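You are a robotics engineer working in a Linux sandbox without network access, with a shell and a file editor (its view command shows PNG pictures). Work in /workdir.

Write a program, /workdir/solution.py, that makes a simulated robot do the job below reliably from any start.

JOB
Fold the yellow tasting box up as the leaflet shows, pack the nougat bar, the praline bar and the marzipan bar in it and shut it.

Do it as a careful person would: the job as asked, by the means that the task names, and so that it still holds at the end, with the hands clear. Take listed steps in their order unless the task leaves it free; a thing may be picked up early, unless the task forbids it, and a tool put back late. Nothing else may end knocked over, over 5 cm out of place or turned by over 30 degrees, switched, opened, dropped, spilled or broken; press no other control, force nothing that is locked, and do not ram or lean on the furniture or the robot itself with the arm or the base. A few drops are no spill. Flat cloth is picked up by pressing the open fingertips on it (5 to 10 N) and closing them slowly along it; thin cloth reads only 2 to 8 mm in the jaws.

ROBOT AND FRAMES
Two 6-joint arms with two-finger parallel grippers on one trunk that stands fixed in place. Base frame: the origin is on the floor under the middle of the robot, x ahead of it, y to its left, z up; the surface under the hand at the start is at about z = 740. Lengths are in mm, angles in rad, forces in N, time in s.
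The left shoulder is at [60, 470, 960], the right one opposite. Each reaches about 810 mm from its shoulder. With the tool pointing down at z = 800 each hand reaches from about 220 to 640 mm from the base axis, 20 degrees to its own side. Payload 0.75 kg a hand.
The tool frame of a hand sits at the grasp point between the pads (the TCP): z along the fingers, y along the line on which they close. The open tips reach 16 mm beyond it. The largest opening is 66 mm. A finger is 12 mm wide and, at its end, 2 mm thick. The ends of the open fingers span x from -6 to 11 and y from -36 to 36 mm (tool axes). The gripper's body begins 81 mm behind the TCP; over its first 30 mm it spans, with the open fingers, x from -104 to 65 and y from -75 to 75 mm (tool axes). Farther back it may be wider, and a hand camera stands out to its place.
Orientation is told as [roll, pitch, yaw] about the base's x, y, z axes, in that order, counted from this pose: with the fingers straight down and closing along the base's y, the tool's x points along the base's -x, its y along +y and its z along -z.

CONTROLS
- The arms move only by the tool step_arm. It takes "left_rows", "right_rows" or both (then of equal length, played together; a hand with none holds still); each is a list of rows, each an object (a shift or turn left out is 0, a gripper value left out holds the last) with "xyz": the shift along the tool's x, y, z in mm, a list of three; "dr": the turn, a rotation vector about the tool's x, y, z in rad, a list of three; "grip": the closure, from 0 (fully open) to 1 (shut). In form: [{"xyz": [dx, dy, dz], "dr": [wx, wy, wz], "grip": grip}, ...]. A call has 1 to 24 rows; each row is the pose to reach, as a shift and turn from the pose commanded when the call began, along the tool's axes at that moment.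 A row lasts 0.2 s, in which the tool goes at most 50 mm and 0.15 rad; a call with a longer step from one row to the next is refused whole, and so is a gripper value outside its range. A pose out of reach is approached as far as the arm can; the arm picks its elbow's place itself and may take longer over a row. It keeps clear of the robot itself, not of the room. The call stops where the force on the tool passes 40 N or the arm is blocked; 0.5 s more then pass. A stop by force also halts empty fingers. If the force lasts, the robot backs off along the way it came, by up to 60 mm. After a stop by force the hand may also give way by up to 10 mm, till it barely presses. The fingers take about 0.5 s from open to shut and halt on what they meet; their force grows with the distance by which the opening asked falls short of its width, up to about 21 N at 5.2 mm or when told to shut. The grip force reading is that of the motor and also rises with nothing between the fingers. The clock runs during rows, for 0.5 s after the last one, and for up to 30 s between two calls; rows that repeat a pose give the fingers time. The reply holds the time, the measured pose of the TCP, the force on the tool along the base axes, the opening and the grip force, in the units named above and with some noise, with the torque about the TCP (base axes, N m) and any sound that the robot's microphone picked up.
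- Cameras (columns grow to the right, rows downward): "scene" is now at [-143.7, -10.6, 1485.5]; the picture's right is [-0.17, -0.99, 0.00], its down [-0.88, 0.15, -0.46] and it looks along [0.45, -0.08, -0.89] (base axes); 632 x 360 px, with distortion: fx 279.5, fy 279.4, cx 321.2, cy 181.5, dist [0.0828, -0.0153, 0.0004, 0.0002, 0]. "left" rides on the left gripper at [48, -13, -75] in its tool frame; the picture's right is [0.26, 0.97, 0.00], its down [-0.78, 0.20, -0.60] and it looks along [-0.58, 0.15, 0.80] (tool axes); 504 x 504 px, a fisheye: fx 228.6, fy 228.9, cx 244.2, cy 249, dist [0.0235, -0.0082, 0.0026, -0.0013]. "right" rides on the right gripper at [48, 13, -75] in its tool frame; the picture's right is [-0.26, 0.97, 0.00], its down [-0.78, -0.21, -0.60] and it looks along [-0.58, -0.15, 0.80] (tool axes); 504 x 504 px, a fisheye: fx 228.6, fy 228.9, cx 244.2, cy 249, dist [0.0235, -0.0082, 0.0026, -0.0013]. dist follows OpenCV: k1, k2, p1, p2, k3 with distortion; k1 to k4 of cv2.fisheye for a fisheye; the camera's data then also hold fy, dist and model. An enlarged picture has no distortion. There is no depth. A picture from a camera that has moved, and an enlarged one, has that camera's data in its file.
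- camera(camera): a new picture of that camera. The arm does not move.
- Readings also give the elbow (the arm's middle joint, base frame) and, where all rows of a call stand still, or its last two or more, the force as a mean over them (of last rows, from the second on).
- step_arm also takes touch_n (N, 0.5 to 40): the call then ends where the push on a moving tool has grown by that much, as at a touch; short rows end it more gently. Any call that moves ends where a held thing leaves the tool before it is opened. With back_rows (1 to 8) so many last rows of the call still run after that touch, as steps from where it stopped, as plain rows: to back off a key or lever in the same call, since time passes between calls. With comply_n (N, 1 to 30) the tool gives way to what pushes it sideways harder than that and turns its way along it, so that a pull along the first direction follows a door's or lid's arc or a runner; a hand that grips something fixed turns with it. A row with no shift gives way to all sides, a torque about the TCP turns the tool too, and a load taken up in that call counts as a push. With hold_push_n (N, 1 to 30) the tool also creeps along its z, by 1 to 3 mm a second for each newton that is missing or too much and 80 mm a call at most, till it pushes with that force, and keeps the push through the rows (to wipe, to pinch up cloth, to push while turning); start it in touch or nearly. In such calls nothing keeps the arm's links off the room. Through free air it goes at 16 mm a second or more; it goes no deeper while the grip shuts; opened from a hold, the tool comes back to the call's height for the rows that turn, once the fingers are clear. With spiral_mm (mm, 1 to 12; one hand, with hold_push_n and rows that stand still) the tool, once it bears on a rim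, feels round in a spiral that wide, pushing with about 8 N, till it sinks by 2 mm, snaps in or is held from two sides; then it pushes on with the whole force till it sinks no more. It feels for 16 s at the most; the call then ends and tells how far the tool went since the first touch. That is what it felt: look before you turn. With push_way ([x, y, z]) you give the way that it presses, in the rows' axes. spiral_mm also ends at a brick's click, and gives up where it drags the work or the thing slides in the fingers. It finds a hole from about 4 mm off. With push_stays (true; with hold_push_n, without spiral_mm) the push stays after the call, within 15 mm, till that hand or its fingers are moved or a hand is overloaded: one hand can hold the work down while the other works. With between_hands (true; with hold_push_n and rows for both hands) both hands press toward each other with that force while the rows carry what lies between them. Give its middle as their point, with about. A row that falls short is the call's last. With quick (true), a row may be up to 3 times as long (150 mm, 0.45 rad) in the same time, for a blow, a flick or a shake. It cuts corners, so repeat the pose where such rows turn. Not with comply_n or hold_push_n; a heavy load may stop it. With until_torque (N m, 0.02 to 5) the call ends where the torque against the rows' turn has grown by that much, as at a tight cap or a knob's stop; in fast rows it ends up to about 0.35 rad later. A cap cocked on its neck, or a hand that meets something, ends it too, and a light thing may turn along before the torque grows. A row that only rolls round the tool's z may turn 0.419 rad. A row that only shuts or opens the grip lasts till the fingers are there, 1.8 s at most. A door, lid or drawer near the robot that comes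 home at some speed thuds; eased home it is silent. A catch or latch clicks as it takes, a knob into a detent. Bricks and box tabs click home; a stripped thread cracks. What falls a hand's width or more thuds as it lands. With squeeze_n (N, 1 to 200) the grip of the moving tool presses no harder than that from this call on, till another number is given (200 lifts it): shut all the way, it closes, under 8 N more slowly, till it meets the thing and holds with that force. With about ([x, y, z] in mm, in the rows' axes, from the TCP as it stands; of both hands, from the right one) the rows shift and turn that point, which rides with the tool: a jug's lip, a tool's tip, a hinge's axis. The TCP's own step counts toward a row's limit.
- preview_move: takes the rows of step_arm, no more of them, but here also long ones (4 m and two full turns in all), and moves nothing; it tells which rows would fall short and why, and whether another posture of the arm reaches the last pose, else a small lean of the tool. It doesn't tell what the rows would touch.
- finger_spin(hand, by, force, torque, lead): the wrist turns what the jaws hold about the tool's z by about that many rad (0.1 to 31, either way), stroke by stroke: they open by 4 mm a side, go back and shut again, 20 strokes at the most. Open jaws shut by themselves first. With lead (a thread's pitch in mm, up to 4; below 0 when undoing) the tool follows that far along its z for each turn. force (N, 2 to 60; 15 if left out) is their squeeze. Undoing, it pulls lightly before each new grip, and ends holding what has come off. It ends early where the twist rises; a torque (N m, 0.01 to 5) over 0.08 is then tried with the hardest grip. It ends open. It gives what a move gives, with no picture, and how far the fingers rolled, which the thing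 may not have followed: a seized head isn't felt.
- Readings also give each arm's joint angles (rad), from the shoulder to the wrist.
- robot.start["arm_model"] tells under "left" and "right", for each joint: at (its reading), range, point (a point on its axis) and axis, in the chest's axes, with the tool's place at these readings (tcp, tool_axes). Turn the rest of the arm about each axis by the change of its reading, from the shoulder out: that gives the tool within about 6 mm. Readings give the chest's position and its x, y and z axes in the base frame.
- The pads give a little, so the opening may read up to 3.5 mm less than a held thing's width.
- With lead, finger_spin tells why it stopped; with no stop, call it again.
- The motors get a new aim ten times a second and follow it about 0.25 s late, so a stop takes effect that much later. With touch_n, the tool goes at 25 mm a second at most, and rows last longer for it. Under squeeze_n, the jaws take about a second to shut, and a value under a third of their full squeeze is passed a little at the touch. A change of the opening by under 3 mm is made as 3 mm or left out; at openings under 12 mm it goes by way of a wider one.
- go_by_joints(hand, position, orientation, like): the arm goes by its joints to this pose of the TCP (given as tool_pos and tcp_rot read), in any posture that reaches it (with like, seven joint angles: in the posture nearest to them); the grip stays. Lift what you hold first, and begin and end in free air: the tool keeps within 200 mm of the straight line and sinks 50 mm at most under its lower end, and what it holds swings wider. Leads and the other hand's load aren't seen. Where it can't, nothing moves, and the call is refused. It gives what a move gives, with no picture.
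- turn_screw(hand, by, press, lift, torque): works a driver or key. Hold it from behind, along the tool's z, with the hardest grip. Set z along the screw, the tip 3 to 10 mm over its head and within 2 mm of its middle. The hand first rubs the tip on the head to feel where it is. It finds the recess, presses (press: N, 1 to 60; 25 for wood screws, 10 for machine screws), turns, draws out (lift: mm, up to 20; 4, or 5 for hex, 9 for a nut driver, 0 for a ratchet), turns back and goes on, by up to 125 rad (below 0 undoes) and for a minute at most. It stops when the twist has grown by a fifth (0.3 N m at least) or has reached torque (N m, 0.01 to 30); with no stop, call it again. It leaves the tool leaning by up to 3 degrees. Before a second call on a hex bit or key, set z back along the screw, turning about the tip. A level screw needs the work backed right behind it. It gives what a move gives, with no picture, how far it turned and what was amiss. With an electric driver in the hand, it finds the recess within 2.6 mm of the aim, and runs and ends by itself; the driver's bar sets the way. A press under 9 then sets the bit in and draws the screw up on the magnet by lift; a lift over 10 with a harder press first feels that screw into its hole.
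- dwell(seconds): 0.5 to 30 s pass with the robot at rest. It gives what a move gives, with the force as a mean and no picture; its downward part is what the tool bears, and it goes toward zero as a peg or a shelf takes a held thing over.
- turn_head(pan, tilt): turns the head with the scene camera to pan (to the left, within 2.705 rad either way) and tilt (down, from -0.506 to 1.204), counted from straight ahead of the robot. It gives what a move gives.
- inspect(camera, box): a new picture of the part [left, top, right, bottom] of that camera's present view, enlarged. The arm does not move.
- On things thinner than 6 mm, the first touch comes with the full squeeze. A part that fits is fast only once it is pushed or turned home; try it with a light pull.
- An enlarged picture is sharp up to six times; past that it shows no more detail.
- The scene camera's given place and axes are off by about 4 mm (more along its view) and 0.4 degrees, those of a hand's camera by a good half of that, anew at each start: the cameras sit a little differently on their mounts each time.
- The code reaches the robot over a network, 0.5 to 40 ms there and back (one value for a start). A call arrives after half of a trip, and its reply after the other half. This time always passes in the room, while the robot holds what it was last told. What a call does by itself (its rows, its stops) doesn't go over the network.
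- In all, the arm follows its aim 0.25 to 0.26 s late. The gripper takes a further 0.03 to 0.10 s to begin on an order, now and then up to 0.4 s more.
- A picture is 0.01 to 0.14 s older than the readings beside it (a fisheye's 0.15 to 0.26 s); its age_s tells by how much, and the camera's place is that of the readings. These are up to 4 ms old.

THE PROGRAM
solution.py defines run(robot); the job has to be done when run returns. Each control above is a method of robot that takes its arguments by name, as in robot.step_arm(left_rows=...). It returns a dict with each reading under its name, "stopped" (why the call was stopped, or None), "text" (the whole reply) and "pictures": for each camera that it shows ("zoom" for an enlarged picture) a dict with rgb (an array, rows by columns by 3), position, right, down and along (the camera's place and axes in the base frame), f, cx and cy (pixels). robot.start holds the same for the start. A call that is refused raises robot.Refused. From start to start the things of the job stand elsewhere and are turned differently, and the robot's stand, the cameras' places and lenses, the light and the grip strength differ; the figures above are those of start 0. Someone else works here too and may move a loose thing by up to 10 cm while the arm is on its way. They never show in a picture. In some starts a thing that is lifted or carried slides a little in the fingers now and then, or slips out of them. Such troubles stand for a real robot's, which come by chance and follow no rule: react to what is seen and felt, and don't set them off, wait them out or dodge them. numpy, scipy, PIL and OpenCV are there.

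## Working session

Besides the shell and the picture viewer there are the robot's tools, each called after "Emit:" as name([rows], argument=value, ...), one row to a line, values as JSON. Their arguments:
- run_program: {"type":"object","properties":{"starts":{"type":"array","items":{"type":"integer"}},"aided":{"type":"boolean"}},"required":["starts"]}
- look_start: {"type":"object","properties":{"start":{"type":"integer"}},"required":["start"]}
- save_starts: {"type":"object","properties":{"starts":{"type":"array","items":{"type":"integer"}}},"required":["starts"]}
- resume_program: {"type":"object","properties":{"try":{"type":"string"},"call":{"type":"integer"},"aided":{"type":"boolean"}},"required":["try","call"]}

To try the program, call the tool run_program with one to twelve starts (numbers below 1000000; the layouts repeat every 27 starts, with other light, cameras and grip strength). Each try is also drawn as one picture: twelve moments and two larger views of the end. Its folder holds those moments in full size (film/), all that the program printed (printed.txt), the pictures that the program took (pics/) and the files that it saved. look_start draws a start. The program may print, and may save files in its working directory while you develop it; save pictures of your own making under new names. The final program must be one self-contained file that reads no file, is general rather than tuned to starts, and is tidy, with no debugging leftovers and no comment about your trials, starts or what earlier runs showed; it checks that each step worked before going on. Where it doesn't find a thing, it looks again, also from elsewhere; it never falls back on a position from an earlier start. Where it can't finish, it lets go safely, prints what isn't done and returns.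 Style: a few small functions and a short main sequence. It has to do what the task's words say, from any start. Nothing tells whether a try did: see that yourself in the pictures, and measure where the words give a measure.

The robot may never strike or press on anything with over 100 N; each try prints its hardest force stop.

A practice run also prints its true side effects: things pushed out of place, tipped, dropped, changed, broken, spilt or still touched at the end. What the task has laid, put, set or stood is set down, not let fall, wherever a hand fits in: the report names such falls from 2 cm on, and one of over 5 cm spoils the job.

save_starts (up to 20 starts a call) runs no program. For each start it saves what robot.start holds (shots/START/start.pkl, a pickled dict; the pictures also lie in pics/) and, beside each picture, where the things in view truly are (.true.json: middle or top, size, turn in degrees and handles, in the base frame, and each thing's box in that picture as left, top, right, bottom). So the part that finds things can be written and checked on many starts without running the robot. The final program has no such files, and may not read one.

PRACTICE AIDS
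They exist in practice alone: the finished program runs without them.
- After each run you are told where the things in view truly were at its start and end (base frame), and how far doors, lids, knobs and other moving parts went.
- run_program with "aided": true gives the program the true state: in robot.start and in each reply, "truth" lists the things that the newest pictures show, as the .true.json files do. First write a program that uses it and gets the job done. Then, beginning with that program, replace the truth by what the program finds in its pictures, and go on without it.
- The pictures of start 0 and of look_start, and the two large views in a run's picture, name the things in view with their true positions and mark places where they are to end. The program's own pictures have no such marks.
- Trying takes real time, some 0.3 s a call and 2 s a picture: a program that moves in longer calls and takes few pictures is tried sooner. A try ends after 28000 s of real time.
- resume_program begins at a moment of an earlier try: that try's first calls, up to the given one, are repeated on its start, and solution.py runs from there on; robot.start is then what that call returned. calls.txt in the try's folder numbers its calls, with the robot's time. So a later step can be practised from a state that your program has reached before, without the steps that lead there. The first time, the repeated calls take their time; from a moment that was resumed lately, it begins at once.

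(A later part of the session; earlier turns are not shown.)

```bash
cd /workdir && wc -l src/*.py && cat src/a_head.py src/b_arm.py src/c_see.py
```

```text
   83 src/a_head.py
  261 src/b_arm.py
   94 src/c_see.py
  204 src/d_box.py
  145 src/e_find.py
  410 src/f_fold.py
  100 src/g_bars.py
  159 src/h_main.py
 1456 total
"""Fold the tasting box, pack the three bars and shut it, with two soft-jointed arms."""
import re
from contextlib import suppress
from itertools import product
from types import SimpleNamespace

import cv2
import numpy as np
from scipy.optimize import least_squares
from scipy.spatial.transform import Rotation

# Lengths are in mm. Poses are 4 x 4 matrices. A hand's frame has the tool's axes and its
# origin between the fingertips.
X, Y, Z = np.eye(3)
TABLE = 740.0
TIP = np.array([3.3, 0.0, 15.2])  # from the TCP


class Trouble(Exception):
    """Something did not work."""


def require(condition, complaint):
    if not condition:
        raise Trouble(complaint)


# ---------------------------------------------------------------- geometry

def unit(v):
    return np.asarray(v, float) / np.linalg.norm(v)


def shift(*v):
    m = np.eye(4)
    m[:3, 3] = np.ravel(v)
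    return m


def turn(vector, about=(0, 0, 0)):
    """The turn by a rotation vector about a point."""
    m = np.eye(4)
    m[:3, :3] = cv2.Rodrigues(np.asarray(vector, float))[0]
    m[:3, 3] = about - m[:3, :3] @ about
    return m


def spin(axis, degrees, about=(0, 0, 0)):
    return turn(unit(axis) * np.radians(degrees), about)


def inv(m):
    return np.linalg.inv(m)


def rotvec(m):
    return Rotation.from_matrix(m[:3, :3]).as_rotvec()


def apply(m, points):
    return np.asarray(points, float) @ m[:3, :3].T + m[:3, 3]


def between(a, b, t):
    m = turn(rotvec(b @ inv(a)) * t) @ a
    m[:3, 3] = a[:3, 3] + t * (b[:3, 3] - a[:3, 3])
    return m


def hand_pose(point, along, across, part=(0, 0, 0)):
    """The hand pose with its fingers along `along`, its y near `across` and `part` at `point`."""
    z = unit(along)
    x = unit(np.cross(across, z))
    m = shift(point)
    m[:3, :3] = np.column_stack([x, np.cross(z, x), z])
    return m @ shift(-np.asarray(part, float))


def lean(tilt, heading):
    """Straight down, leant by `tilt` degrees toward `heading` degrees."""
    t, h = np.radians([tilt, heading])
    return np.array([np.sin(t) * np.cos(h), np.sin(t) * np.sin(h), -np.cos(t)])



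# ---------------------------------------------------------------- arms

LOW = np.array([-3.0, -1.75, 0.30, -2.95, 0.12, -2.95])
HIGH = np.array([3.0, 1.17, 3.05, 2.95, 2.10, 2.95])
BODY = np.array([(20, 75, -90), (20, -75, -90), (-20, 75, -90), (-20, -75, -90), (62, 0, -90), (-107, 25, -97),
                 (-107, -25, -97)])  # the outermost corners of a gripper's body
FINGER = np.array([(x * s, y, z) for x, thick, z in ((6, 2, 0), (30, 36, -56), (30, 60, -86)) for y in (0, thick)
                   for s in (1, -1)])  # the corners of a finger, from its pad outward
STIFFNESS = np.array([43, 265, 227, 10, 37, 10]) * 1e3  # N mm a radian
# How far the command has to lead each joint against its friction, going forward and going back.
FRICTION = np.array([[3, 1, 3, 3, 2, 3], [-3, -38, -10, -3, -8, -3]]) * 1e-3
TRIM = np.array([60, 25, 20, 100, 40, 50]) * 1e-3  # the most that is added to make up for a lag


def links(side, q):
    """The frames of the six joints and of the hand; side is 1 on the right, -1 on the left."""
    steps = (shift(60, -470 * side, 960) @ turn(Z * side * q[0]), turn(Y * q[1]),
             shift(60, 0, 300) @ turn(Y * q[2]), shift(0, 0, 300) @ turn(Z * side * q[3]),
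             turn(Y * q[4]), turn(Z * side * q[5]), shift(200 * Z + TIP))
    frames = [steps[0]]
    for step in steps[1:]:
        frames.append(frames[-1] @ step)
    return frames


def joint_axes(side, q):
    """The direction of each joint's axis and a point on it."""
    frames = links(side, q)[:6]
    return (np.array([m[:3, :3] @ a for m, a in zip(frames, (Z * side, Y, Y, Z * side, Y, Z * side))]),
            np.array([m[:3, 3] for m in frames]))


def jacobian(side, q, point):
    axes, pivots = joint_axes(side, q)
    return np.cross(axes, point - pivots).T


def solve(side, pose):
    """The joint angles for a hand pose, with the elbow up and the wrist bent forward."""
    w = apply(pose, -200 * Z - TIP) - [60, -470 * side, 960]
    upper, crook = np.hypot(60, 300), np.arctan2(60, 300)
    d = min(np.linalg.norm(w), upper + 299.9)
    waist = np.arctan2(w[1], w[0])
    shoulder = (np.arctan2(np.hypot(w[0], w[1]), w[2]) - crook
                - np.arccos((upper ** 2 + d ** 2 - 300 ** 2) / (2 * upper * d)))
    elbow = np.pi + crook - np.arccos((upper ** 2 + 300 ** 2 - d ** 2) / (600 * upper))
    m = inv(turn(Z * waist) @ turn(Y * (shoulder + elbow))) @ pose
    return np.array([side * waist, shoulder, elbow, side * np.arctan2(m[1, 2], m[0, 2]),
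                     np.arccos(np.clip(m[2, 2], -1, 1)), side * np.arctan2(m[2, 1], -m[2, 0])])


def leeway(q):
    """How far the joints are from the nearest of their limits."""
    return min((q - LOW).min(), (HIGH - q).min())


def headroom(pose):
    """How far the gripper's body is above the table."""
    return apply(pose, BODY)[:, 2].min() - TABLE


def short_steps(rows):
    """The hands' commands row by row after the first, with rows put in where a step is too long."""
    result = []
    for old, new in zip(rows, rows[1:]):
        pairs = [(a, b, gap) for (a, _), (b, gap) in zip(old, new)]
        count = 1 + int(max(max(np.linalg.norm(b[:3, 3] - a[:3, 3]) / 46, np.linalg.norm(rotvec(b @ inv(a))) / 0.145)
                            for a, b, _ in pairs))
        result += [[(between(a, b, (i + 1) / count), gap) for a, b, gap in pairs] for i in range(count)]
    return result


class Arm:
    """One arm. Goals are true hand poses; `error` is the joints' true angle less their reading.

    A path is a list of (joint goal, strain, opening); the strain is the extra command that makes
    the soft joints push with a force.
    """

    def __init__(self, rig, name):
        self.rig, self.name, self.side = rig, name, 1 if name == "right" else -1
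        self.error, self.opening, self.friction = np.zeros(6), self.gap(), FRICTION.copy()
        self.take_readings()

    def take_readings(self):
        """At the start and after a stop the robot's command is about the one that keeps the hand where it is."""
        self.goal, self.lead, self.strain = self.read_joints(), self.friction.mean(0), np.zeros(6)
        self.command, self.unsure = links(self.side, self.goal + self.lead)[-1], True

    def set_command(self):
        """Tells the robot outright the command from which the rows are counted."""
        angles = Rotation.from_matrix(self.command[:3, :3] * [-1, 1, -1]).as_euler("xyz")
        self.rig.call("go_by_joints", hand=self.name, position=apply(self.command, -TIP).tolist(),
                      orientation=angles.tolist(), like=list(self.rig.reply[self.name + "_joint angles"]))
        self.unsure = False

    def read_pose(self):
        reply = self.rig.reply
        m = shift(reply[self.name + "_tool_pos"])
        m[:3, :3] = Rotation.from_euler("xyz", reply[self.name + "_tcp_rot"]).as_matrix() * [-1, 1, -1]
        return m @ shift(TIP)

    def read_joints(self):
        return solve(self.side, self.read_pose())

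    def pose(self):
        """Where the hand is."""
        return links(self.side, self.read_joints() + self.error)[-1]

    def aim(self):
        """Where the hand was last sent."""
        return links(self.side, self.goal + self.error)[-1]

    def lag(self):
        return np.linalg.norm((self.aim() - self.pose())[:3, 3])

    def gap(self):
        return self.rig.reply[self.name + "_finger_gap"]

    def line(self, poses, speed=80, forces=(0, 0, 0), part=(0, 0, 0), gaps=None, trim=0):
        """The path along straight lines through the poses, `part` pushing with a force at each."""
        path, a, start, opening = [], self.aim(), self.strain, self.opening
        gaps = np.broadcast_to(opening if gaps is None else gaps, len(poses))
        for b, force, gap in zip(poses, np.broadcast_to(forces, (len(poses), 3)), gaps):
            end = force @ jacobian(self.side, solve(self.side, b), apply(b, part)) / STIFFNESS + trim
            length = np.linalg.norm(b[:3, 3] - a[:3, 3]) + 250 * np.abs(end - start).max()
            count = int(max(length / (0.2 * speed), np.linalg.norm(rotvec(b @ inv(a))) / min(0.13, speed / 600))) + 1
            for t in np.arange(1, count + 1) / count:
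                path.append((solve(self.side, between(a, b, t)) - self.error, start + t * (end - start),
                             opening + t * (gap - opening)))
            a, start, opening = b, end, gap
        return path

    def swing(self, pose, gap=None):
        """The path on which the fingertips go straight to the pose and the wrist's joints turn evenly."""
        first, last = self.goal + self.error, solve(self.side, pose)
        a, b = self.aim()[:3, 3], pose[:3, 3]
        count = int(max(np.linalg.norm(b - a) / 40, np.abs(last - first)[3:].max() / 0.13)) + 1
        joints = np.linspace(first, last, count + 1)
        for q, point in zip(joints[:-1], np.linspace(a, b, count + 1)):
            for _ in range(4):
                tip = links(self.side, q)[-1][:3, 3]
                j = jacobian(self.side, q, tip)[:, :3]
                q[:3] += np.linalg.solve(j.T @ j + 400 * np.eye(3), j.T @ (point - tip))
        return [(q - self.error, np.zeros(6), self.opening if gap is None else gap) for q in joints[1:]]

    def commands(self, path):
        """The poses and openings to command for a path, each joint led by its friction."""
        if (min(leeway(row[0]) for row in path) < min(0, leeway(self.goal) - 0.01)
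                or min(headroom(links(self.side, row[0] + self.error)[-1]) for row in path) < 5):
            raise Trouble(f"the {self.name} hand cannot reach there")
        track = []
        for q, strain, self.opening in path:
            step = q + strain - self.goal - self.strain
            share = np.clip(np.abs(step) / 0.002, 0, 1)
            self.lead += share * (np.where(step > 0, *self.friction) - self.lead)
            self.goal, self.strain = q, strain
            track.append((links(self.side, q + strain + self.lead)[-1], self.opening))
        return track

    def move(self, *poses, speed=80, forces=(0, 0, 0), part=(0, 0, 0), gaps=None, **options):
        self.rig.play({self: self.line(poses, speed, forces, part, gaps)}, **options)

    def track(self, poses, forces=(0, 0, 0), gaps=None):
        """Goes through the poses one by one and pushes the harder the more the hand lags."""
        trim, gaps = np.zeros(6), np.broadcast_to(self.opening if gaps is None else gaps, len(poses))
        for pose, force, gap in zip(poses, np.broadcast_to(forces, (len(poses), 3)), gaps):
            self.rig.play({self: self.line([pose], 50, force, gaps=gap, trim=trim)})
            trim = np.clip(trim + 0.65 * (self.goal - self.read_joints()), -TRIM, TRIM)

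    def settle(self):
        """Makes up for what the free hand still lacks of its goal."""
        for _ in range(3):
            if self.lag() < 2:
                break
            self.lead += np.clip(self.goal - self.read_joints(), -0.02, 0.02)
            self.jaws(self.opening, rows=1)

    def rise(self, height=90):
        """Eases off and lifts the hand straight up to a height over the table."""
        here = self.aim()
        self.move(here, shift(0, 0, max(0, TABLE + height - here[2, 3])) @ here, speed=120)

    def press(self, force):
        """Pushes where the hand is; a stop by force only means that it pushes hard enough."""
        here = self.aim()
        try:
            self.move(here, forces=force, rest=1)
        except Trouble:
            self.move(here, forces=0.6 * np.asarray(force))

    def travel(self, pose, gap=None, **options):
        self.rig.play({self: self.swing(pose, gap)}, **options)

    def jaws(self, gap, rows=3, **options):
        self.rig.play({self: [(self.goal, self.strain, gap)] * rows}, **options)


class Rig:
    """The robot with its latest readings."""

    def __init__(self, robot):
        self.robot, self.reply, self.clicks = robot, robot.start, 0
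        self.box, self.scene, self.lift = None, None, 0.0  # lift: how much higher the scene camera is than told
        self.arms = self.left, self.right = Arm(self, "left"), Arm(self, "right")

    def other(self, arm):
        return self.left if arm is self.right else self.right

    def call(self, control, **arguments):
        try:
            reply = getattr(self.robot, control)(**arguments)
        except self.robot.Refused as why:
            raise Trouble(f"{control} was refused: {why}") from why
        if "left_tool_pos" in reply:
            self.reply = reply
        self.clicks += " ".join(re.findall("heard:.*", reply["text"])).count("click")
        return reply

    def feel_friction(self):
        """Rocks all joints a little, to learn how far they lag."""
        middles = {arm: arm.goal for arm in self.arms}
        for turn_number in range(7):
            back = turn_number % 2
            self.play({arm: [(q + (0.5 - back) * 0.02 * k, np.zeros(6), arm.opening) for k in (1, 2, 2)]
                       for arm, q in middles.items()})
            for arm in middles:
                arm.friction[back] += 0.35 * (arm.goal - arm.read_joints()) * [0, 1, 1, 0, 1, 0]

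    def send(self, arms, steps, options):
        rows = {}
        for arm, track in zip(arms, zip(*steps)):
            moves = [(shift(TIP) @ inv(arm.command) @ m @ shift(-TIP), gap) for m, gap in track]
            rows[arm.name + "_rows"] = [dict(xyz=m[:3, 3].tolist(), dr=rotvec(m).tolist(),
                                             grip=float(np.clip(1 - gap / 66, 0, 1))) for m, gap in moves]
        reply = self.call("step_arm", **rows, **options)
        for arm, (command, _) in zip(arms, steps[-1]):
            arm.command = command
        return reply

    def play(self, paths, rest=0, **options):
        """Runs paths, one for each arm given, side by side, and rests for so many rows."""
        arms, count = list(paths), max(len(path) for path in paths.values()) + rest
        steps = list(zip(*[arm.commands(path + path[-1:] * (count - len(path))) for arm, path in paths.items()]))
        while steps:
            steps = short_steps([[(arm.command, 0) for arm in arms]] + steps)
            reply = self.send(arms, steps[:24], options)
            slipped = re.search(r"row (\d+).*left the tool", reply["stopped"] or "")
            short = max(map(float, re.findall(r"short by ([\d.]+) mm", reply["text"])), default=0)
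            if slipped:
                idle = [arm for arm in self.arms if arm not in arms]
                steps, arms = [step + [(arm.command, arm.opening) for arm in idle] for step in steps], arms + idle
                for arm in arms:
                    arm.command, arm.unsure = links(arm.side, arm.read_joints() + arm.friction.mean(0))[-1], True
            elif reply["stopped"] or short > 3:
                for arm in self.arms if reply["stopped"] else arms:
                    arm.take_readings()
                raise Trouble(f"a move fell short: {reply['stopped'] or 'out of reach'}")
            steps = steps[max(int(slipped[1]) - 1, 1) if slipped else 24:]

# ---------------------------------------------------------------- pictures

def camera_pose(picture):
    m = shift(picture["position"])
    m[:3, :3] = np.column_stack([picture["right"], picture["down"], picture["along"]])
    u, _, v = np.linalg.svd(m[:3, :3])
    m[:3, :3] = u @ v
    return m


def project(picture, points):
    """The pixels of points given in the camera's frame."""
    r = np.hypot(points[..., 0], points[..., 1]) + 1e-9
    k = picture.get("dist", [0, 0, 0, 0])
    if picture.get("model") == "fisheye":
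        t = np.arctan2(r, points[..., 2])
        t = t * (1 + k[0] * t ** 2 + k[1] * t ** 4 + k[2] * t ** 6 + k[3] * t ** 8)
    else:
        t = r / np.maximum(points[..., 2], 1e-3)
        t = t * (1 + k[0] * t ** 2 + k[1] * t ** 4)
    return np.stack([picture["cx"] + picture["f"] * t / r * points[..., 0],
                     picture["cy"] + picture.get("fy", picture["f"]) * t / r * points[..., 1]], -1)


def sample(image, pixels):
    pixels = pixels.astype(np.float32)
    return cv2.remap(image, pixels[..., 0], pixels[..., 1], cv2.INTER_LINEAR)


def widen(mask, width):
    return cv2.dilate(np.uint8(mask), np.ones((width, width))) > 0


def fill_gaps(mask, width):
    return cv2.morphologyEx(np.uint8(mask), cv2.MORPH_CLOSE, np.ones((width, width))) > 0


def peaks(strength, offsets, width):
    """For each row, the offset and height of the best peak, near ones being preferred."""
    k = np.argmax(strength * np.exp(-(offsets / width) ** 2 / 2), 1).clip(1, len(offsets) - 2)
    a, b, c = (strength[np.arange(len(k)), k + i] for i in (-1, 0, 1))
    return offsets[k] + (offsets[1] - offsets[0]) / 2 * np.clip((a - c) / (a - 2 * b + c - 1e-6), -1, 1), b


def robust_step(jacobian, misses, weights, scale, prior, drift):
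    """Least squares that discount outliers; `prior` holds the step to -`drift`."""
    step = np.zeros(jacobian.shape[1])
    for slack in (3, 2, 1, 1, 1):
        w = weights / (1 + ((misses - jacobian @ step) / (slack * scale)) ** 2) ** 2
        step = np.linalg.solve(jacobian.T @ (jacobian * w[:, None]) + prior, jacobian.T @ (w * misses) - prior @ drift)
    return step


def finger_outline(gap):
    """Points along the fingertips' outline as the hand's camera sees it, their directions and insides."""
    w, inner, outer, flare, toe = 4.7, 0.02, 1.635, 0.422, 0.084
    edges = (((w, inner, 0), (-w, inner, 0), 0.15), ((w, outer, 0), (w + 9.7, outer + 30 * flare, -30), 0.08),
             ((-w, inner, 0), (-w - 9.7, inner + 30 * toe, -30), 0.08))
    points, tangents, insides = [], [], []
    for side in (1, -1):
        for a, b, margin in edges:
            a, b, c = ((np.array(p) + [0, gap / 2, 0]) * [1, side, 1] for p in (a, b, (0, 3, -10)))
            for t in np.linspace(margin, 1 - margin, 12):
                points.append(a + t * (b - a))
                tangents.append(unit(b - a))
                insides.append(c)
    return np.array(points), np.array(tangents), np.array(insides)


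def outward(picture, points, tangents, insides):
    """The pixels of edge points and the unit normals that point away from their insides."""
    pixels = project(picture, points)
    d = project(picture, points + 0.1 * tangents) - pixels
    normals = d[:, ::-1] * [1, -1] / (np.linalg.norm(d, axis=1, keepdims=True) + 1e-9)
    return pixels, normals * np.sign(((pixels - project(picture, insides)) * normals).sum(1, keepdims=True))


def find_mount(picture, mount, gap):
    """The camera's place on its hand, corrected by where it sees the open fingertips."""
    light = cv2.GaussianBlur(np.log(picture["rgb"].mean(2, dtype=np.float32) + 20), (0, 0), 0.7)
    points, tangents, insides = finger_outline(gap)
    for reach in (25, 20, 12, 6, 3, 2, 2):
        view = inv(mount)
        pixels, normals = outward(picture, apply(view, points), tangents @ view[:3, :3].T, apply(view, insides))
        offsets = np.arange(-reach - 0.5, reach + 0.6, 0.5)
        profile = sample(light, pixels[:, None] + offsets[:, None] * normals[:, None])
        misses, height = peaks(profile[:, 2:] - profile[:, :-2], offsets[1:-1], reach)
        jacobian = np.stack([((project(picture, apply(view, points - 0.1 * e)) - pixels) * normals).sum(1) * 10
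                             for e in np.eye(3)], 1)
        step = robust_step(jacobian, misses, 1.0 * (height > 0.08), max(reach / 4, 0.6), np.eye(3) * 0.01, np.zeros(3))
        mount = shift(step) @ mount
    return mount
```

```bash
cd /workdir && cat src/d_box.py src/e_find.py
```

```text
# ---------------------------------------------------------------- the box

# The box's frame lies on the table under the middle of the base, x to its right side and y to
# its lid. Each panel has its parent and its outline in the flat blank, counter-clockwise; the
# outline's last two corners are the ends of its crease.
CARD = 3.0
PANELS = {
    "base": (None, [(-81.5, -61.5), (81.5, -61.5), (81.5, 61.5), (-81.5, 61.5)]),
    "front wall": ("base", [(-82.5, -98.5), (82.5, -98.5), (82.5, -61.5), (-82.5, -61.5)]),
    "wall top": ("front wall", [(-78.5, -104.8), (78.5, -104.8), (78.5, -98.5), (-78.5, -98.5)]),
    "inner wall": ("wall top", [(-75.5, -139.5), (-62.5, -139.5), (-61, -142.5), (-28.5, -142.5), (-27, -139.5),
                                (27, -139.5), (28.5, -142.5), (61, -142.5), (62.5, -139.5), (75.5, -139.5),
                                (78.5, -104.8), (-78.5, -104.8)]),
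    "back wall": ("base", [(82.5, 99.7), (-82.5, 99.7), (-82.5, 61.5), (82.5, 61.5)]),
    "lid": ("back wall", [(77.5, 211.6), (-77.5, 211.6), (-77.5, 99.7), (77.5, 99.7)]),
    "lid flap": ("lid", [(60.5, 242), (-60.5, 242), (-72.5, 211.6), (72.5, 211.6)]),
    "right side": ("base", [(118.3, -58.3), (118.3, 59.3), (81.5, 59.3), (81.5, -58.3)]),
    "right front ear": ("right side", [(84, -104.8), (106, -104.8), (116, -85), (116, -58.3), (84, -58.3)]),
    "right back ear": ("right side", [(116, 84), (106.5, 103.5), (84, 103.5), (84, 59.3), (116, 59.3)]),
    "right lid wing": ("lid", [(84, 108.3), (89.5, 111.5), (97.5, 121), (105.8, 137.5), (105.8, 195), (76, 206.5), (76, 105.5)]),
}
PANELS.update({name.replace("right", "left"): (parent.replace("right", "left"),
                                               [(-x, y) for x, y in outline[-3::-1] + outline[:-3:-1]])
               for name, (parent, outline) in PANELS.items() if "right" in name})
NAMES = list(PANELS)
LOCKED = {"front wall": 89, "wall top": 88, "inner wall": 91, "left side": 89, "right side": 89, "left front ear": 89,
          "right front ear": 89}
SLOTS = [[(x, -56.5), (x, -52), (x + 36.5, -52), (x + 36.5, -56.5)] for x in (-63, 26.5)]


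def crease(name):
    """The middle of a panel's crease in the flat blank, and the axis about which it folds up."""
    a, b = (np.array([x, y, CARD / 2]) for x, y in PANELS[name][1][-2:])
    return (a + b) / 2, unit(b - a)


def lineage(name):
    return [name] + lineage(PANELS[name][0]) if name else []


def edge_marks():
    """Points along all outlines: their places, directions, panels, and the crease each lies on, if any."""
    marks = []
    for name, outline in [(name, outline) for name, (_, outline) in PANELS.items()] + [("base", s) for s in SLOTS]:
        corners = np.column_stack([outline, np.full(len(outline), CARD / 2)])
        joined = [n for n in NAMES[1:] if name in (n, PANELS[n][0])]
        for a, b in zip(corners, np.roll(corners, -1, 0)):
            count = int(np.linalg.norm(b - a) / 4)
            for t in (np.arange(count) + 0.5) / max(count, 1):
                p = a + t * (b - a)
                on = [n for n in joined if np.linalg.norm(np.cross(p - crease(n)[0], crease(n)[1])) < 2
                      and abs(unit(b - a) @ crease(n)[1]) > 0.99
                      and np.linalg.norm(p - crease(n)[0]) < np.linalg.norm(crease(n)[0][:2] - PANELS[n][1][-1]) + 2]
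                marks.append((p, unit(b - a), NAMES.index(name), NAMES.index(on[0]) if on else 0))
    return [np.array(column) for column in zip(*marks)]


MARKS = edge_marks()
MOVES = np.array([[n in lineage(name) for n in NAMES[1:]] for name in NAMES])


class Box:
    """The box's pose and the angle of each crease in degrees, as far as they are known."""

    def __init__(self, pose):
        self.pose, self.angles = pose, dict.fromkeys(NAMES, 0.0)
        self.locked = False  # the front wall's tabs have clicked
        self.lid_down = False  # pressed on its lid, the box lifts its tray

    def frames(self):
        """For each panel, what takes its points from the flat blank to the robot's frame."""
        point, axis = crease("back wall")
        frames = {"base": self.pose @ spin(axis, -self.angles["back wall"] * self.lid_down, point)}
        for name in NAMES[1:]:
            point, axis = crease(name)
            frames[name] = frames[PANELS[name][0]] @ spin(axis, self.angles[name], point)
        return frames

    def outlines(self):
        """All outline points in the robot's frame, and how the panel of each is turned."""
        frames = np.array(list(self.frames().values()))[MARKS[2]]
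        return np.einsum("nij,nj->ni", frames[:, :3, :3], MARKS[0]) + frames[:, :3, 3], frames[:, :3, :3]

    def play(self):
        """How many degrees each crease may be off; one that has not been bent is flat."""
        return [0.01 if abs(self.angles[name]) < 1 or self.locked and name in LOCKED else 5.0 for name in NAMES[1:]]

    def way(self, *vector):
        """A direction or a force, from the box's frame to the robot's."""
        return self.pose[:3, :3] @ np.ravel(vector)

    def hands(self, along, across, part=(0, 0, 0)):
        """What gives the pose of a hand, turned like this, whose `part` is at a point of the box's frame."""
        return lambda *point: self.pose @ hand_pose(np.ravel(point), along, across, part)

    def visible_edges(self, eye):
        """The outline points of the faces turned to the eye: places, directions, insides, panels."""
        _, directions, panels, creases = MARKS
        points, turns = self.outlines()
        facing = ((eye - points) * turns[:, :, 2]).sum(1) / np.linalg.norm(eye - points, axis=1)
        points = points + np.sign(facing)[:, None] * turns[:, :, 2] * CARD / 2
        folded = np.array(list(self.angles.values()))[creases] > 50
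        seen = (np.abs(facing) > 0.12) & ((creases == 0) | (folded & (facing < 0)))
        for i, (frame, (_, outline)) in enumerate(zip(self.frames().values(), PANELS.values())):
            p, e = apply(inv(frame), points) - Z * CARD / 2, apply(inv(frame), eye) - Z * CARD / 2
            t = p[:, 2] / (p[:, 2] - e[2] + 1e-9)
            hit = p[:, :2] + t[:, None] * (e[:2] - p[:, :2])
            hull = cv2.convexHull(np.float32(outline))[:, 0]
            sides = np.roll(hull, -1, 0) - hull
            inside = ((hit[:, None, 1] - hull[:, 1]) * sides[:, 0] - (hit[:, None, 0] - hull[:, 0]) * sides[:, 1]
                      > -np.linalg.norm(sides, axis=1)).all(1)
            seen &= ~(inside & (t > 0) & (t < 1) & (panels != i))
        tangents = np.einsum("nij,nj->ni", turns, directions)
        return points[seen], tangents[seen], (points + np.cross(turns[:, :, 2], tangents))[seen], panels[seen]


class View:
    """A picture made ready for finding the edges of yellow card."""

    def __init__(self, picture, pose):
        rgb = cv2.GaussianBlur(picture["rgb"].astype(np.float32), (0, 0), 0.7)
        self.picture, self.pose, self.rgb = picture, pose, rgb
        self.yellow = np.clip(np.log((np.minimum(rgb[..., 0], rgb[..., 1]) + 12) / (rgb[..., 2] + 12)), 0, 1.1)
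        self.light = rgb.max(2)
        self.card = self.yellow > 0.6
        # The dark hands and the bars may hide card, and its cut edges are not yellow.
        self.wrapper = np.uint8((self.light + 12 > 1.6 * (rgb.min(2) + 12)) & (self.yellow < 0.3))
        other = self.wrapper | (self.light < 0.45 * np.percentile(np.r_[self.light[self.card], 160], 70))
        edge, self.blur = (15, 4) if picture.get("model") == "fisheye" else (1, 2)
        self.hidden = ~self.card & (fill_gaps(other, edge + 20) | fill_gaps(other | self.card, edge))

    def pixels(self, points):
        return project(self.picture, apply(inv(self.pose), points))

    def shape(self, box):
        """The pixels that the box should cover."""
        shape = np.zeros(self.card.shape, np.uint8)
        for frame, (_, outline) in zip(box.frames().values(), PANELS.values()):
            corners = np.column_stack([outline, np.full(len(outline), CARD / 2)])
            rim = np.linspace(corners, np.roll(corners, -1, 0), 8, endpoint=False, axis=1).reshape(-1, 3)
            cv2.fillPoly(shape, [np.int32(self.pixels(apply(frame, rim)).round())], 1)
        return shape > 0

    def misfit(self, box):
        """The area in which the box's shape and the yellow in the picture differ."""
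        shape = self.shape(box)
        return ((shape != self.card) & widen(shape, 41) & ~self.hidden).sum()

    def agrees(self, box):
        """Whether the box's shape covers the yellow and its free outline lies on edges."""
        shape, m = self.shape(box), self.match(box, 5)
        spots, good = tuple(np.int32(m.pixels.round()).T[::-1]), m.found & (np.abs(m.misses) < 2.5)
        free = widen(~shape, 13)[spots] & (good | ~widen(self.hidden & ~fill_gaps(self.card, 15), 9)[spots])
        return good[free].sum() / (free.sum() + 1) > 0.48 + 1.5 * self.misfit(box) / ((shape & self.card).sum() + 1)

    def match(self, box, reach):
        """For each outline point in view, how far outside of it the card ends in the picture."""
        points, tangents, insides, panels = box.visible_edges(self.pose[:3, 3])
        view = inv(self.pose)
        local = apply(view, points)
        pixels, normals = outward(self.picture, local, tangents @ view[:3, :3].T, apply(view, insides))
        height, width = self.light.shape
        shown = (np.abs(pixels - [width / 2, height / 2]) < [width / 2 - 4, height / 2 - 4]).all(1) & (local[:, 2] > 15)
        require(shown.any(), "the box is not in view")
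        points, local, pixels, normals, panels = (a[shown] for a in (points, local, pixels, normals, panels))
        offsets = np.arange(-reach - 4, reach + 4.1, 0.5)
        line = pixels[:, None] + offsets[:, None] * normals[:, None]
        yellow, light = sample(self.yellow, line), sample(self.light, line)
        hidden = (light[:, 16:] < 0.45 * light[:, :-16]) & (light[:, 16:] < 75) & (yellow[:, 16:] < 0.25)
        hidden |= sample(self.wrapper, line[:, 16:]) > 0
        drop = (yellow[:, 7:-9] - yellow[:, 9:-7]) * (yellow[:, 4:-12] > 0.55) * ~hidden
        misses, strength = peaks(drop, offsets[8:-8], reach)
        slopes = np.stack([((project(self.picture, local + 0.1 * e) - pixels) * normals).sum(1) * 10
                           for e in view[:3, :3].T], 1)
        return SimpleNamespace(points=points, panels=panels, pixels=pixels, slopes=slopes, misses=misses,
                               found=strength > 0.08, covered=(yellow.max(1) < 0.3) & (light.max(1) < 75))


def fit_box(view, box, arm=None, slip=4.0, bend=0.01, rise=0.01, reaches=(20, 12, 8, 5, 3, 3)):
    """Refines the box's pose and angles, and the errors of the arm that bears the camera.

    `slip` tells in mm how far the box may have slid, `rise` how far the camera's height may be off,
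    and `bend` in degrees how far each crease may be off.
    """
    spread = np.r_[slip, slip, rise, np.radians(slip / 3), np.radians(np.broadcast_to(bend, len(NAMES) - 1)), [0.015] * 6]
    prior, total = np.diag(4 / spread ** 2), np.zeros(len(spread))
    for reach in reaches:
        m, frames = view.match(box, reach), box.frames()
        axes = [Z] + [frames[n][:3, :3] @ crease(n)[1] for n in NAMES[1:]]
        pivots = [box.pose[:3, 3]] + [apply(frames[n], crease(n)[0]) for n in NAMES[1:]]
        joints, points = joint_axes(arm.side, arm.read_joints() + arm.error) if arm else np.zeros((2, 6, 3))
        turns = (np.cross(np.r_[axes, -joints], m.points[:, None] - np.r_[pivots, points]) * m.slopes[:, None]).sum(2)
        turns[:, 1:-6] *= MOVES[m.panels] - box.lid_down * MOVES[NAMES.index("back wall")] * 1
        step = robust_step(np.c_[m.slopes, turns], m.misses, 1.0 * m.found, max(reach / 3, 0.8),
                           prior * max(1, reach / 4) ** 2, total)
        total += step
        box.pose = shift(*step[:2], 0) @ turn(Z * step[3], box.pose[:3, 3]) @ box.pose
        for name, change in zip(NAMES[1:], np.degrees(step[4:-6])):
            box.angles[name] += change
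        if arm:
            arm.error = arm.error + step[-6:]
        view.pose = arm.pose() @ arm.mount if arm else shift(-step[2] * Z) @ view.pose


# ---------------------------------------------------------------- finding things

MIDDLE = np.array([0, 50, 0])  # of the flat blank, in the box's frame
BAR = np.array([(x, y, z) for x in (-17.3, 17.3) for y in (-31.3, 31.3) for z in (0.7, 19.3)])  # the rounded corners
WRAPPERS = {"nougat": (-0.8, -0.42, 0), "praline": (0, -0.8, -0.62), "marzipan": (-0.45, 0, -0.1)}  # log colours


def on_table(x, y, degrees=0):
    return shift(x, y, TABLE) @ spin(Z, degrees)


def scene_view(rig, point=(450, 0, TABLE), half=640):
    """An enlarged scene picture that shows `half` mm to either side of a point."""
    local = apply(inv(camera_pose(rig.scene)), point)
    middle, size = project(rig.scene, local), np.array([1, 0.6]) * half * rig.scene["f"] / local[2]
    picture = rig.call("inspect", camera="scene", box=[*(middle - size), *(middle + size)])["pictures"]["zoom"]
    return View(picture, shift(rig.lift * Z) @ camera_pose(picture))


def hand_view(arm):
    view = View(arm.rig.call("camera", camera=arm.name)["pictures"][arm.name], arm.pose() @ arm.mount)
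    for side in 1, -1:
        corners = view.pixels(apply(arm.pose(), (FINGER + arm.gap() / 2 * Y) * [1, side, 1]))
        view.hidden |= (cv2.fillPoly(np.uint8(view.hidden), [cv2.convexHull(np.int32(corners))], 1) > 0) & ~view.card
    return view


def search_box(view, box):
    """Tries the box, folded as it is, all over the table and leaves it where it fits the picture best."""
    points = apply(inv(box.pose), box.outlines()[0][::8]) - MIDDLE
    cover = cv2.blur(np.float32(view.card + 0.4 * view.hidden), (7, 7))
    places = np.mgrid[250:680:14, -350:350:14, TABLE:TABLE + 1].reshape(3, -1).T
    tries = [(1, box.pose)]
    for yaw in range(0, 360, 8):
        scores = sample(cover, view.pixels(places[:, None] + apply(spin(Z, yaw), points))).mean(1)
        tries.append((scores.max(), shift(places[scores.argmax()]) @ spin(Z, yaw) @ shift(-MIDDLE)))
    fits = []
    for _, box.pose in sorted(tries, key=lambda t: -t[0])[:8]:
        fit_box(view, box, slip=20)
        fits.append((view.misfit(box), box.pose))
    box.pose = min(fits, key=lambda f: f[0])[1]


def measure(view, box, ranges):
    """Tries the named creases at all the given angles and leaves them where they fit the picture best."""
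    moving = MOVES[:, [NAMES.index(name) - 1 for name in ranges]].any(1)
    expected = np.array([box.angles[name] for name in ranges])

    def cost(angles):
        box.angles.update(zip(ranges, angles))
        m = view.match(box, view.blur + 1)
        own, good = moving[m.panels] & ~m.covered, m.found & (np.abs(m.misses) < view.blur)
        return (view.misfit(box) / 12 - (own & good).sum() + 0.3 * (own & ~good).sum()
                + 0.05 * np.abs(angles - expected).sum())

    box.angles.update(zip(ranges, min(product(*ranges.values()), key=cost)))


def survey(rig, ranges=None):
    """Finds the box with the scene camera and measures the named creases. The flat blank tells the camera's height."""
    box = rig.box
    for _ in range(2):
        points = box.outlines()[0]
        view = scene_view(rig, (points.min(0) + points.max(0)) / 2 - 15 * X, 320)
        height = view.pose[2, 3]
        fit_box(view, box, slip=10, rise=6 if max(box.angles.values()) < 1 else 0.01)
        if ranges:
            measure(view, box, ranges)
        fit_box(view, box, bend=box.play(), reaches=(5, 3, 3))
        if view.agrees(box):
            rig.lift += view.pose[2, 3] - height
            return
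        search_box(scene_view(rig), box)
    raise Trouble("the box is not found")


def look(arm, slip=4.0, ranges=None):
    """Corrects the hand's place against the box by the hand's own camera, and measures the named creases."""
    box, view = arm.rig.box, hand_view(arm)
    before = arm.error, box.pose, dict(box.angles)
    if ranges:
        fit_box(view, box, arm, slip)
        measure(view, box, ranges)
        arm.error, box.pose = before[:2]
        view.pose = arm.pose() @ arm.mount
    fit_box(view, box, arm, slip, box.play(), reaches=(30, 20, 12, 8, 5, 3, 3))
    if not view.agrees(box):
        arm.error, box.pose, box.angles = before
        raise Trouble("the box is not as it was")


def fit_bar(view, outline, rise):
    """The bar whose shape fits an outline in the picture, and by how many mm it misses it.

    `rise` tells how far in mm the camera's height may be off.
    """
    ways = np.array([(np.cos(a), np.sin(a)) for a in np.arange(16) * np.pi / 8]).T
    seen = (outline @ ways).max(0)
    scale = 50 / (seen[:8] + seen[8:]).mean()

    def pose(p):
        return shift(0, 0, p[3]) @ on_table(*p[:3])

    def misses(p):
        return np.r_[((view.pixels(apply(pose(p), BAR)) @ ways).max(0) - seen) * scale, p[3] / rise]

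    start = least_squares(lambda p: view.pixels([*p, TABLE + 10]) - outline.mean(0), view.pose[:2, 3] + 1).x
    best = min((least_squares(misses, [*start, yaw, 0]) for yaw in (0, 60, 120)), key=lambda fit: fit.cost)
    return pose(best.x), np.sqrt(best.cost / 8)


def find_bar(view, name, near=(450, 0), within=560, rise=0.1):
    """The pose of a bar that the picture shows near a place, or None."""
    logs = np.log(view.rgb + 12)
    hue = logs - np.median(logs[~view.hidden & (view.yellow < 0.45)], 0)
    hue, wrapper = hue - hue.mean(2, keepdims=True), WRAPPERS[name] - np.mean(WRAPPERS[name])
    along = hue @ unit(wrapper)
    mask = fill_gaps((along > 0.3 * np.linalg.norm(wrapper)) & (along > 0.8 * np.linalg.norm(hue, axis=2)), 5)
    blobs = cv2.findContours(np.uint8(mask), cv2.RETR_EXTERNAL, cv2.CHAIN_APPROX_NONE)[0]
    fits = [fit_bar(view, blob[:, 0], rise) for blob in sorted(blobs, key=len)[-4:] if len(blob) > 40]
    fits = [(miss, pose) for pose, miss in fits if miss < 3.5 and np.linalg.norm(pose[:2, 3] - near) < within]
    return min(fits, key=lambda f: f[0])[1] if fits else None


def in_the_way(x, y):
    """Whether the box or the hands will pass low over a point of the table."""
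    return ((abs(y) < 130) | (abs(y) < 205) & (x < 590) | (np.hypot(x - 445, y) < 220)
            | (abs(x - 385) < 45) & (y > -240) & (y < 275))


def free_spot(view, near, barred=lambda x, y: False):
    """A place on bare table for a bar, in easy reach and not far from `near`."""
    x, y, z = np.mgrid[250:750:4, -620:620:4, TABLE:TABLE + 1][..., 0]
    logs = np.log(sample(view.picture["rgb"], view.pixels(np.stack([x, y, z], -1))).astype(np.float32) + 12)
    slope = cv2.morphologyEx(cv2.blur(logs, (3, 3)), cv2.MORPH_GRADIENT, np.ones((3, 3))).mean(2)
    plain = slope < max(0.05, 3 * np.median(slope))
    patches = cv2.connectedComponents(np.uint8(plain), connectivity=4)[1]
    table = patches == np.bincount(patches[plain & (abs(y) < 400) & (x < 650)]).argmax()
    room = 4 * cv2.distanceTransform(np.pad(np.uint8(table & (barred(x, y) == 0)), 1), cv2.DIST_L2, 5)[1:-1, 1:-1]
    room[(np.hypot(x - 60, abs(y) - 470) > 550) | (near[1] * np.sign(y) < -80)] = 0
    best = np.argmax(10 * np.minimum(room, 70) - np.hypot(x - near[0], y - near[1]))
    require(room.flat[best] > 35, "there is no room to put a bar down")
    return on_table(x.flat[best], y.flat[best])
```

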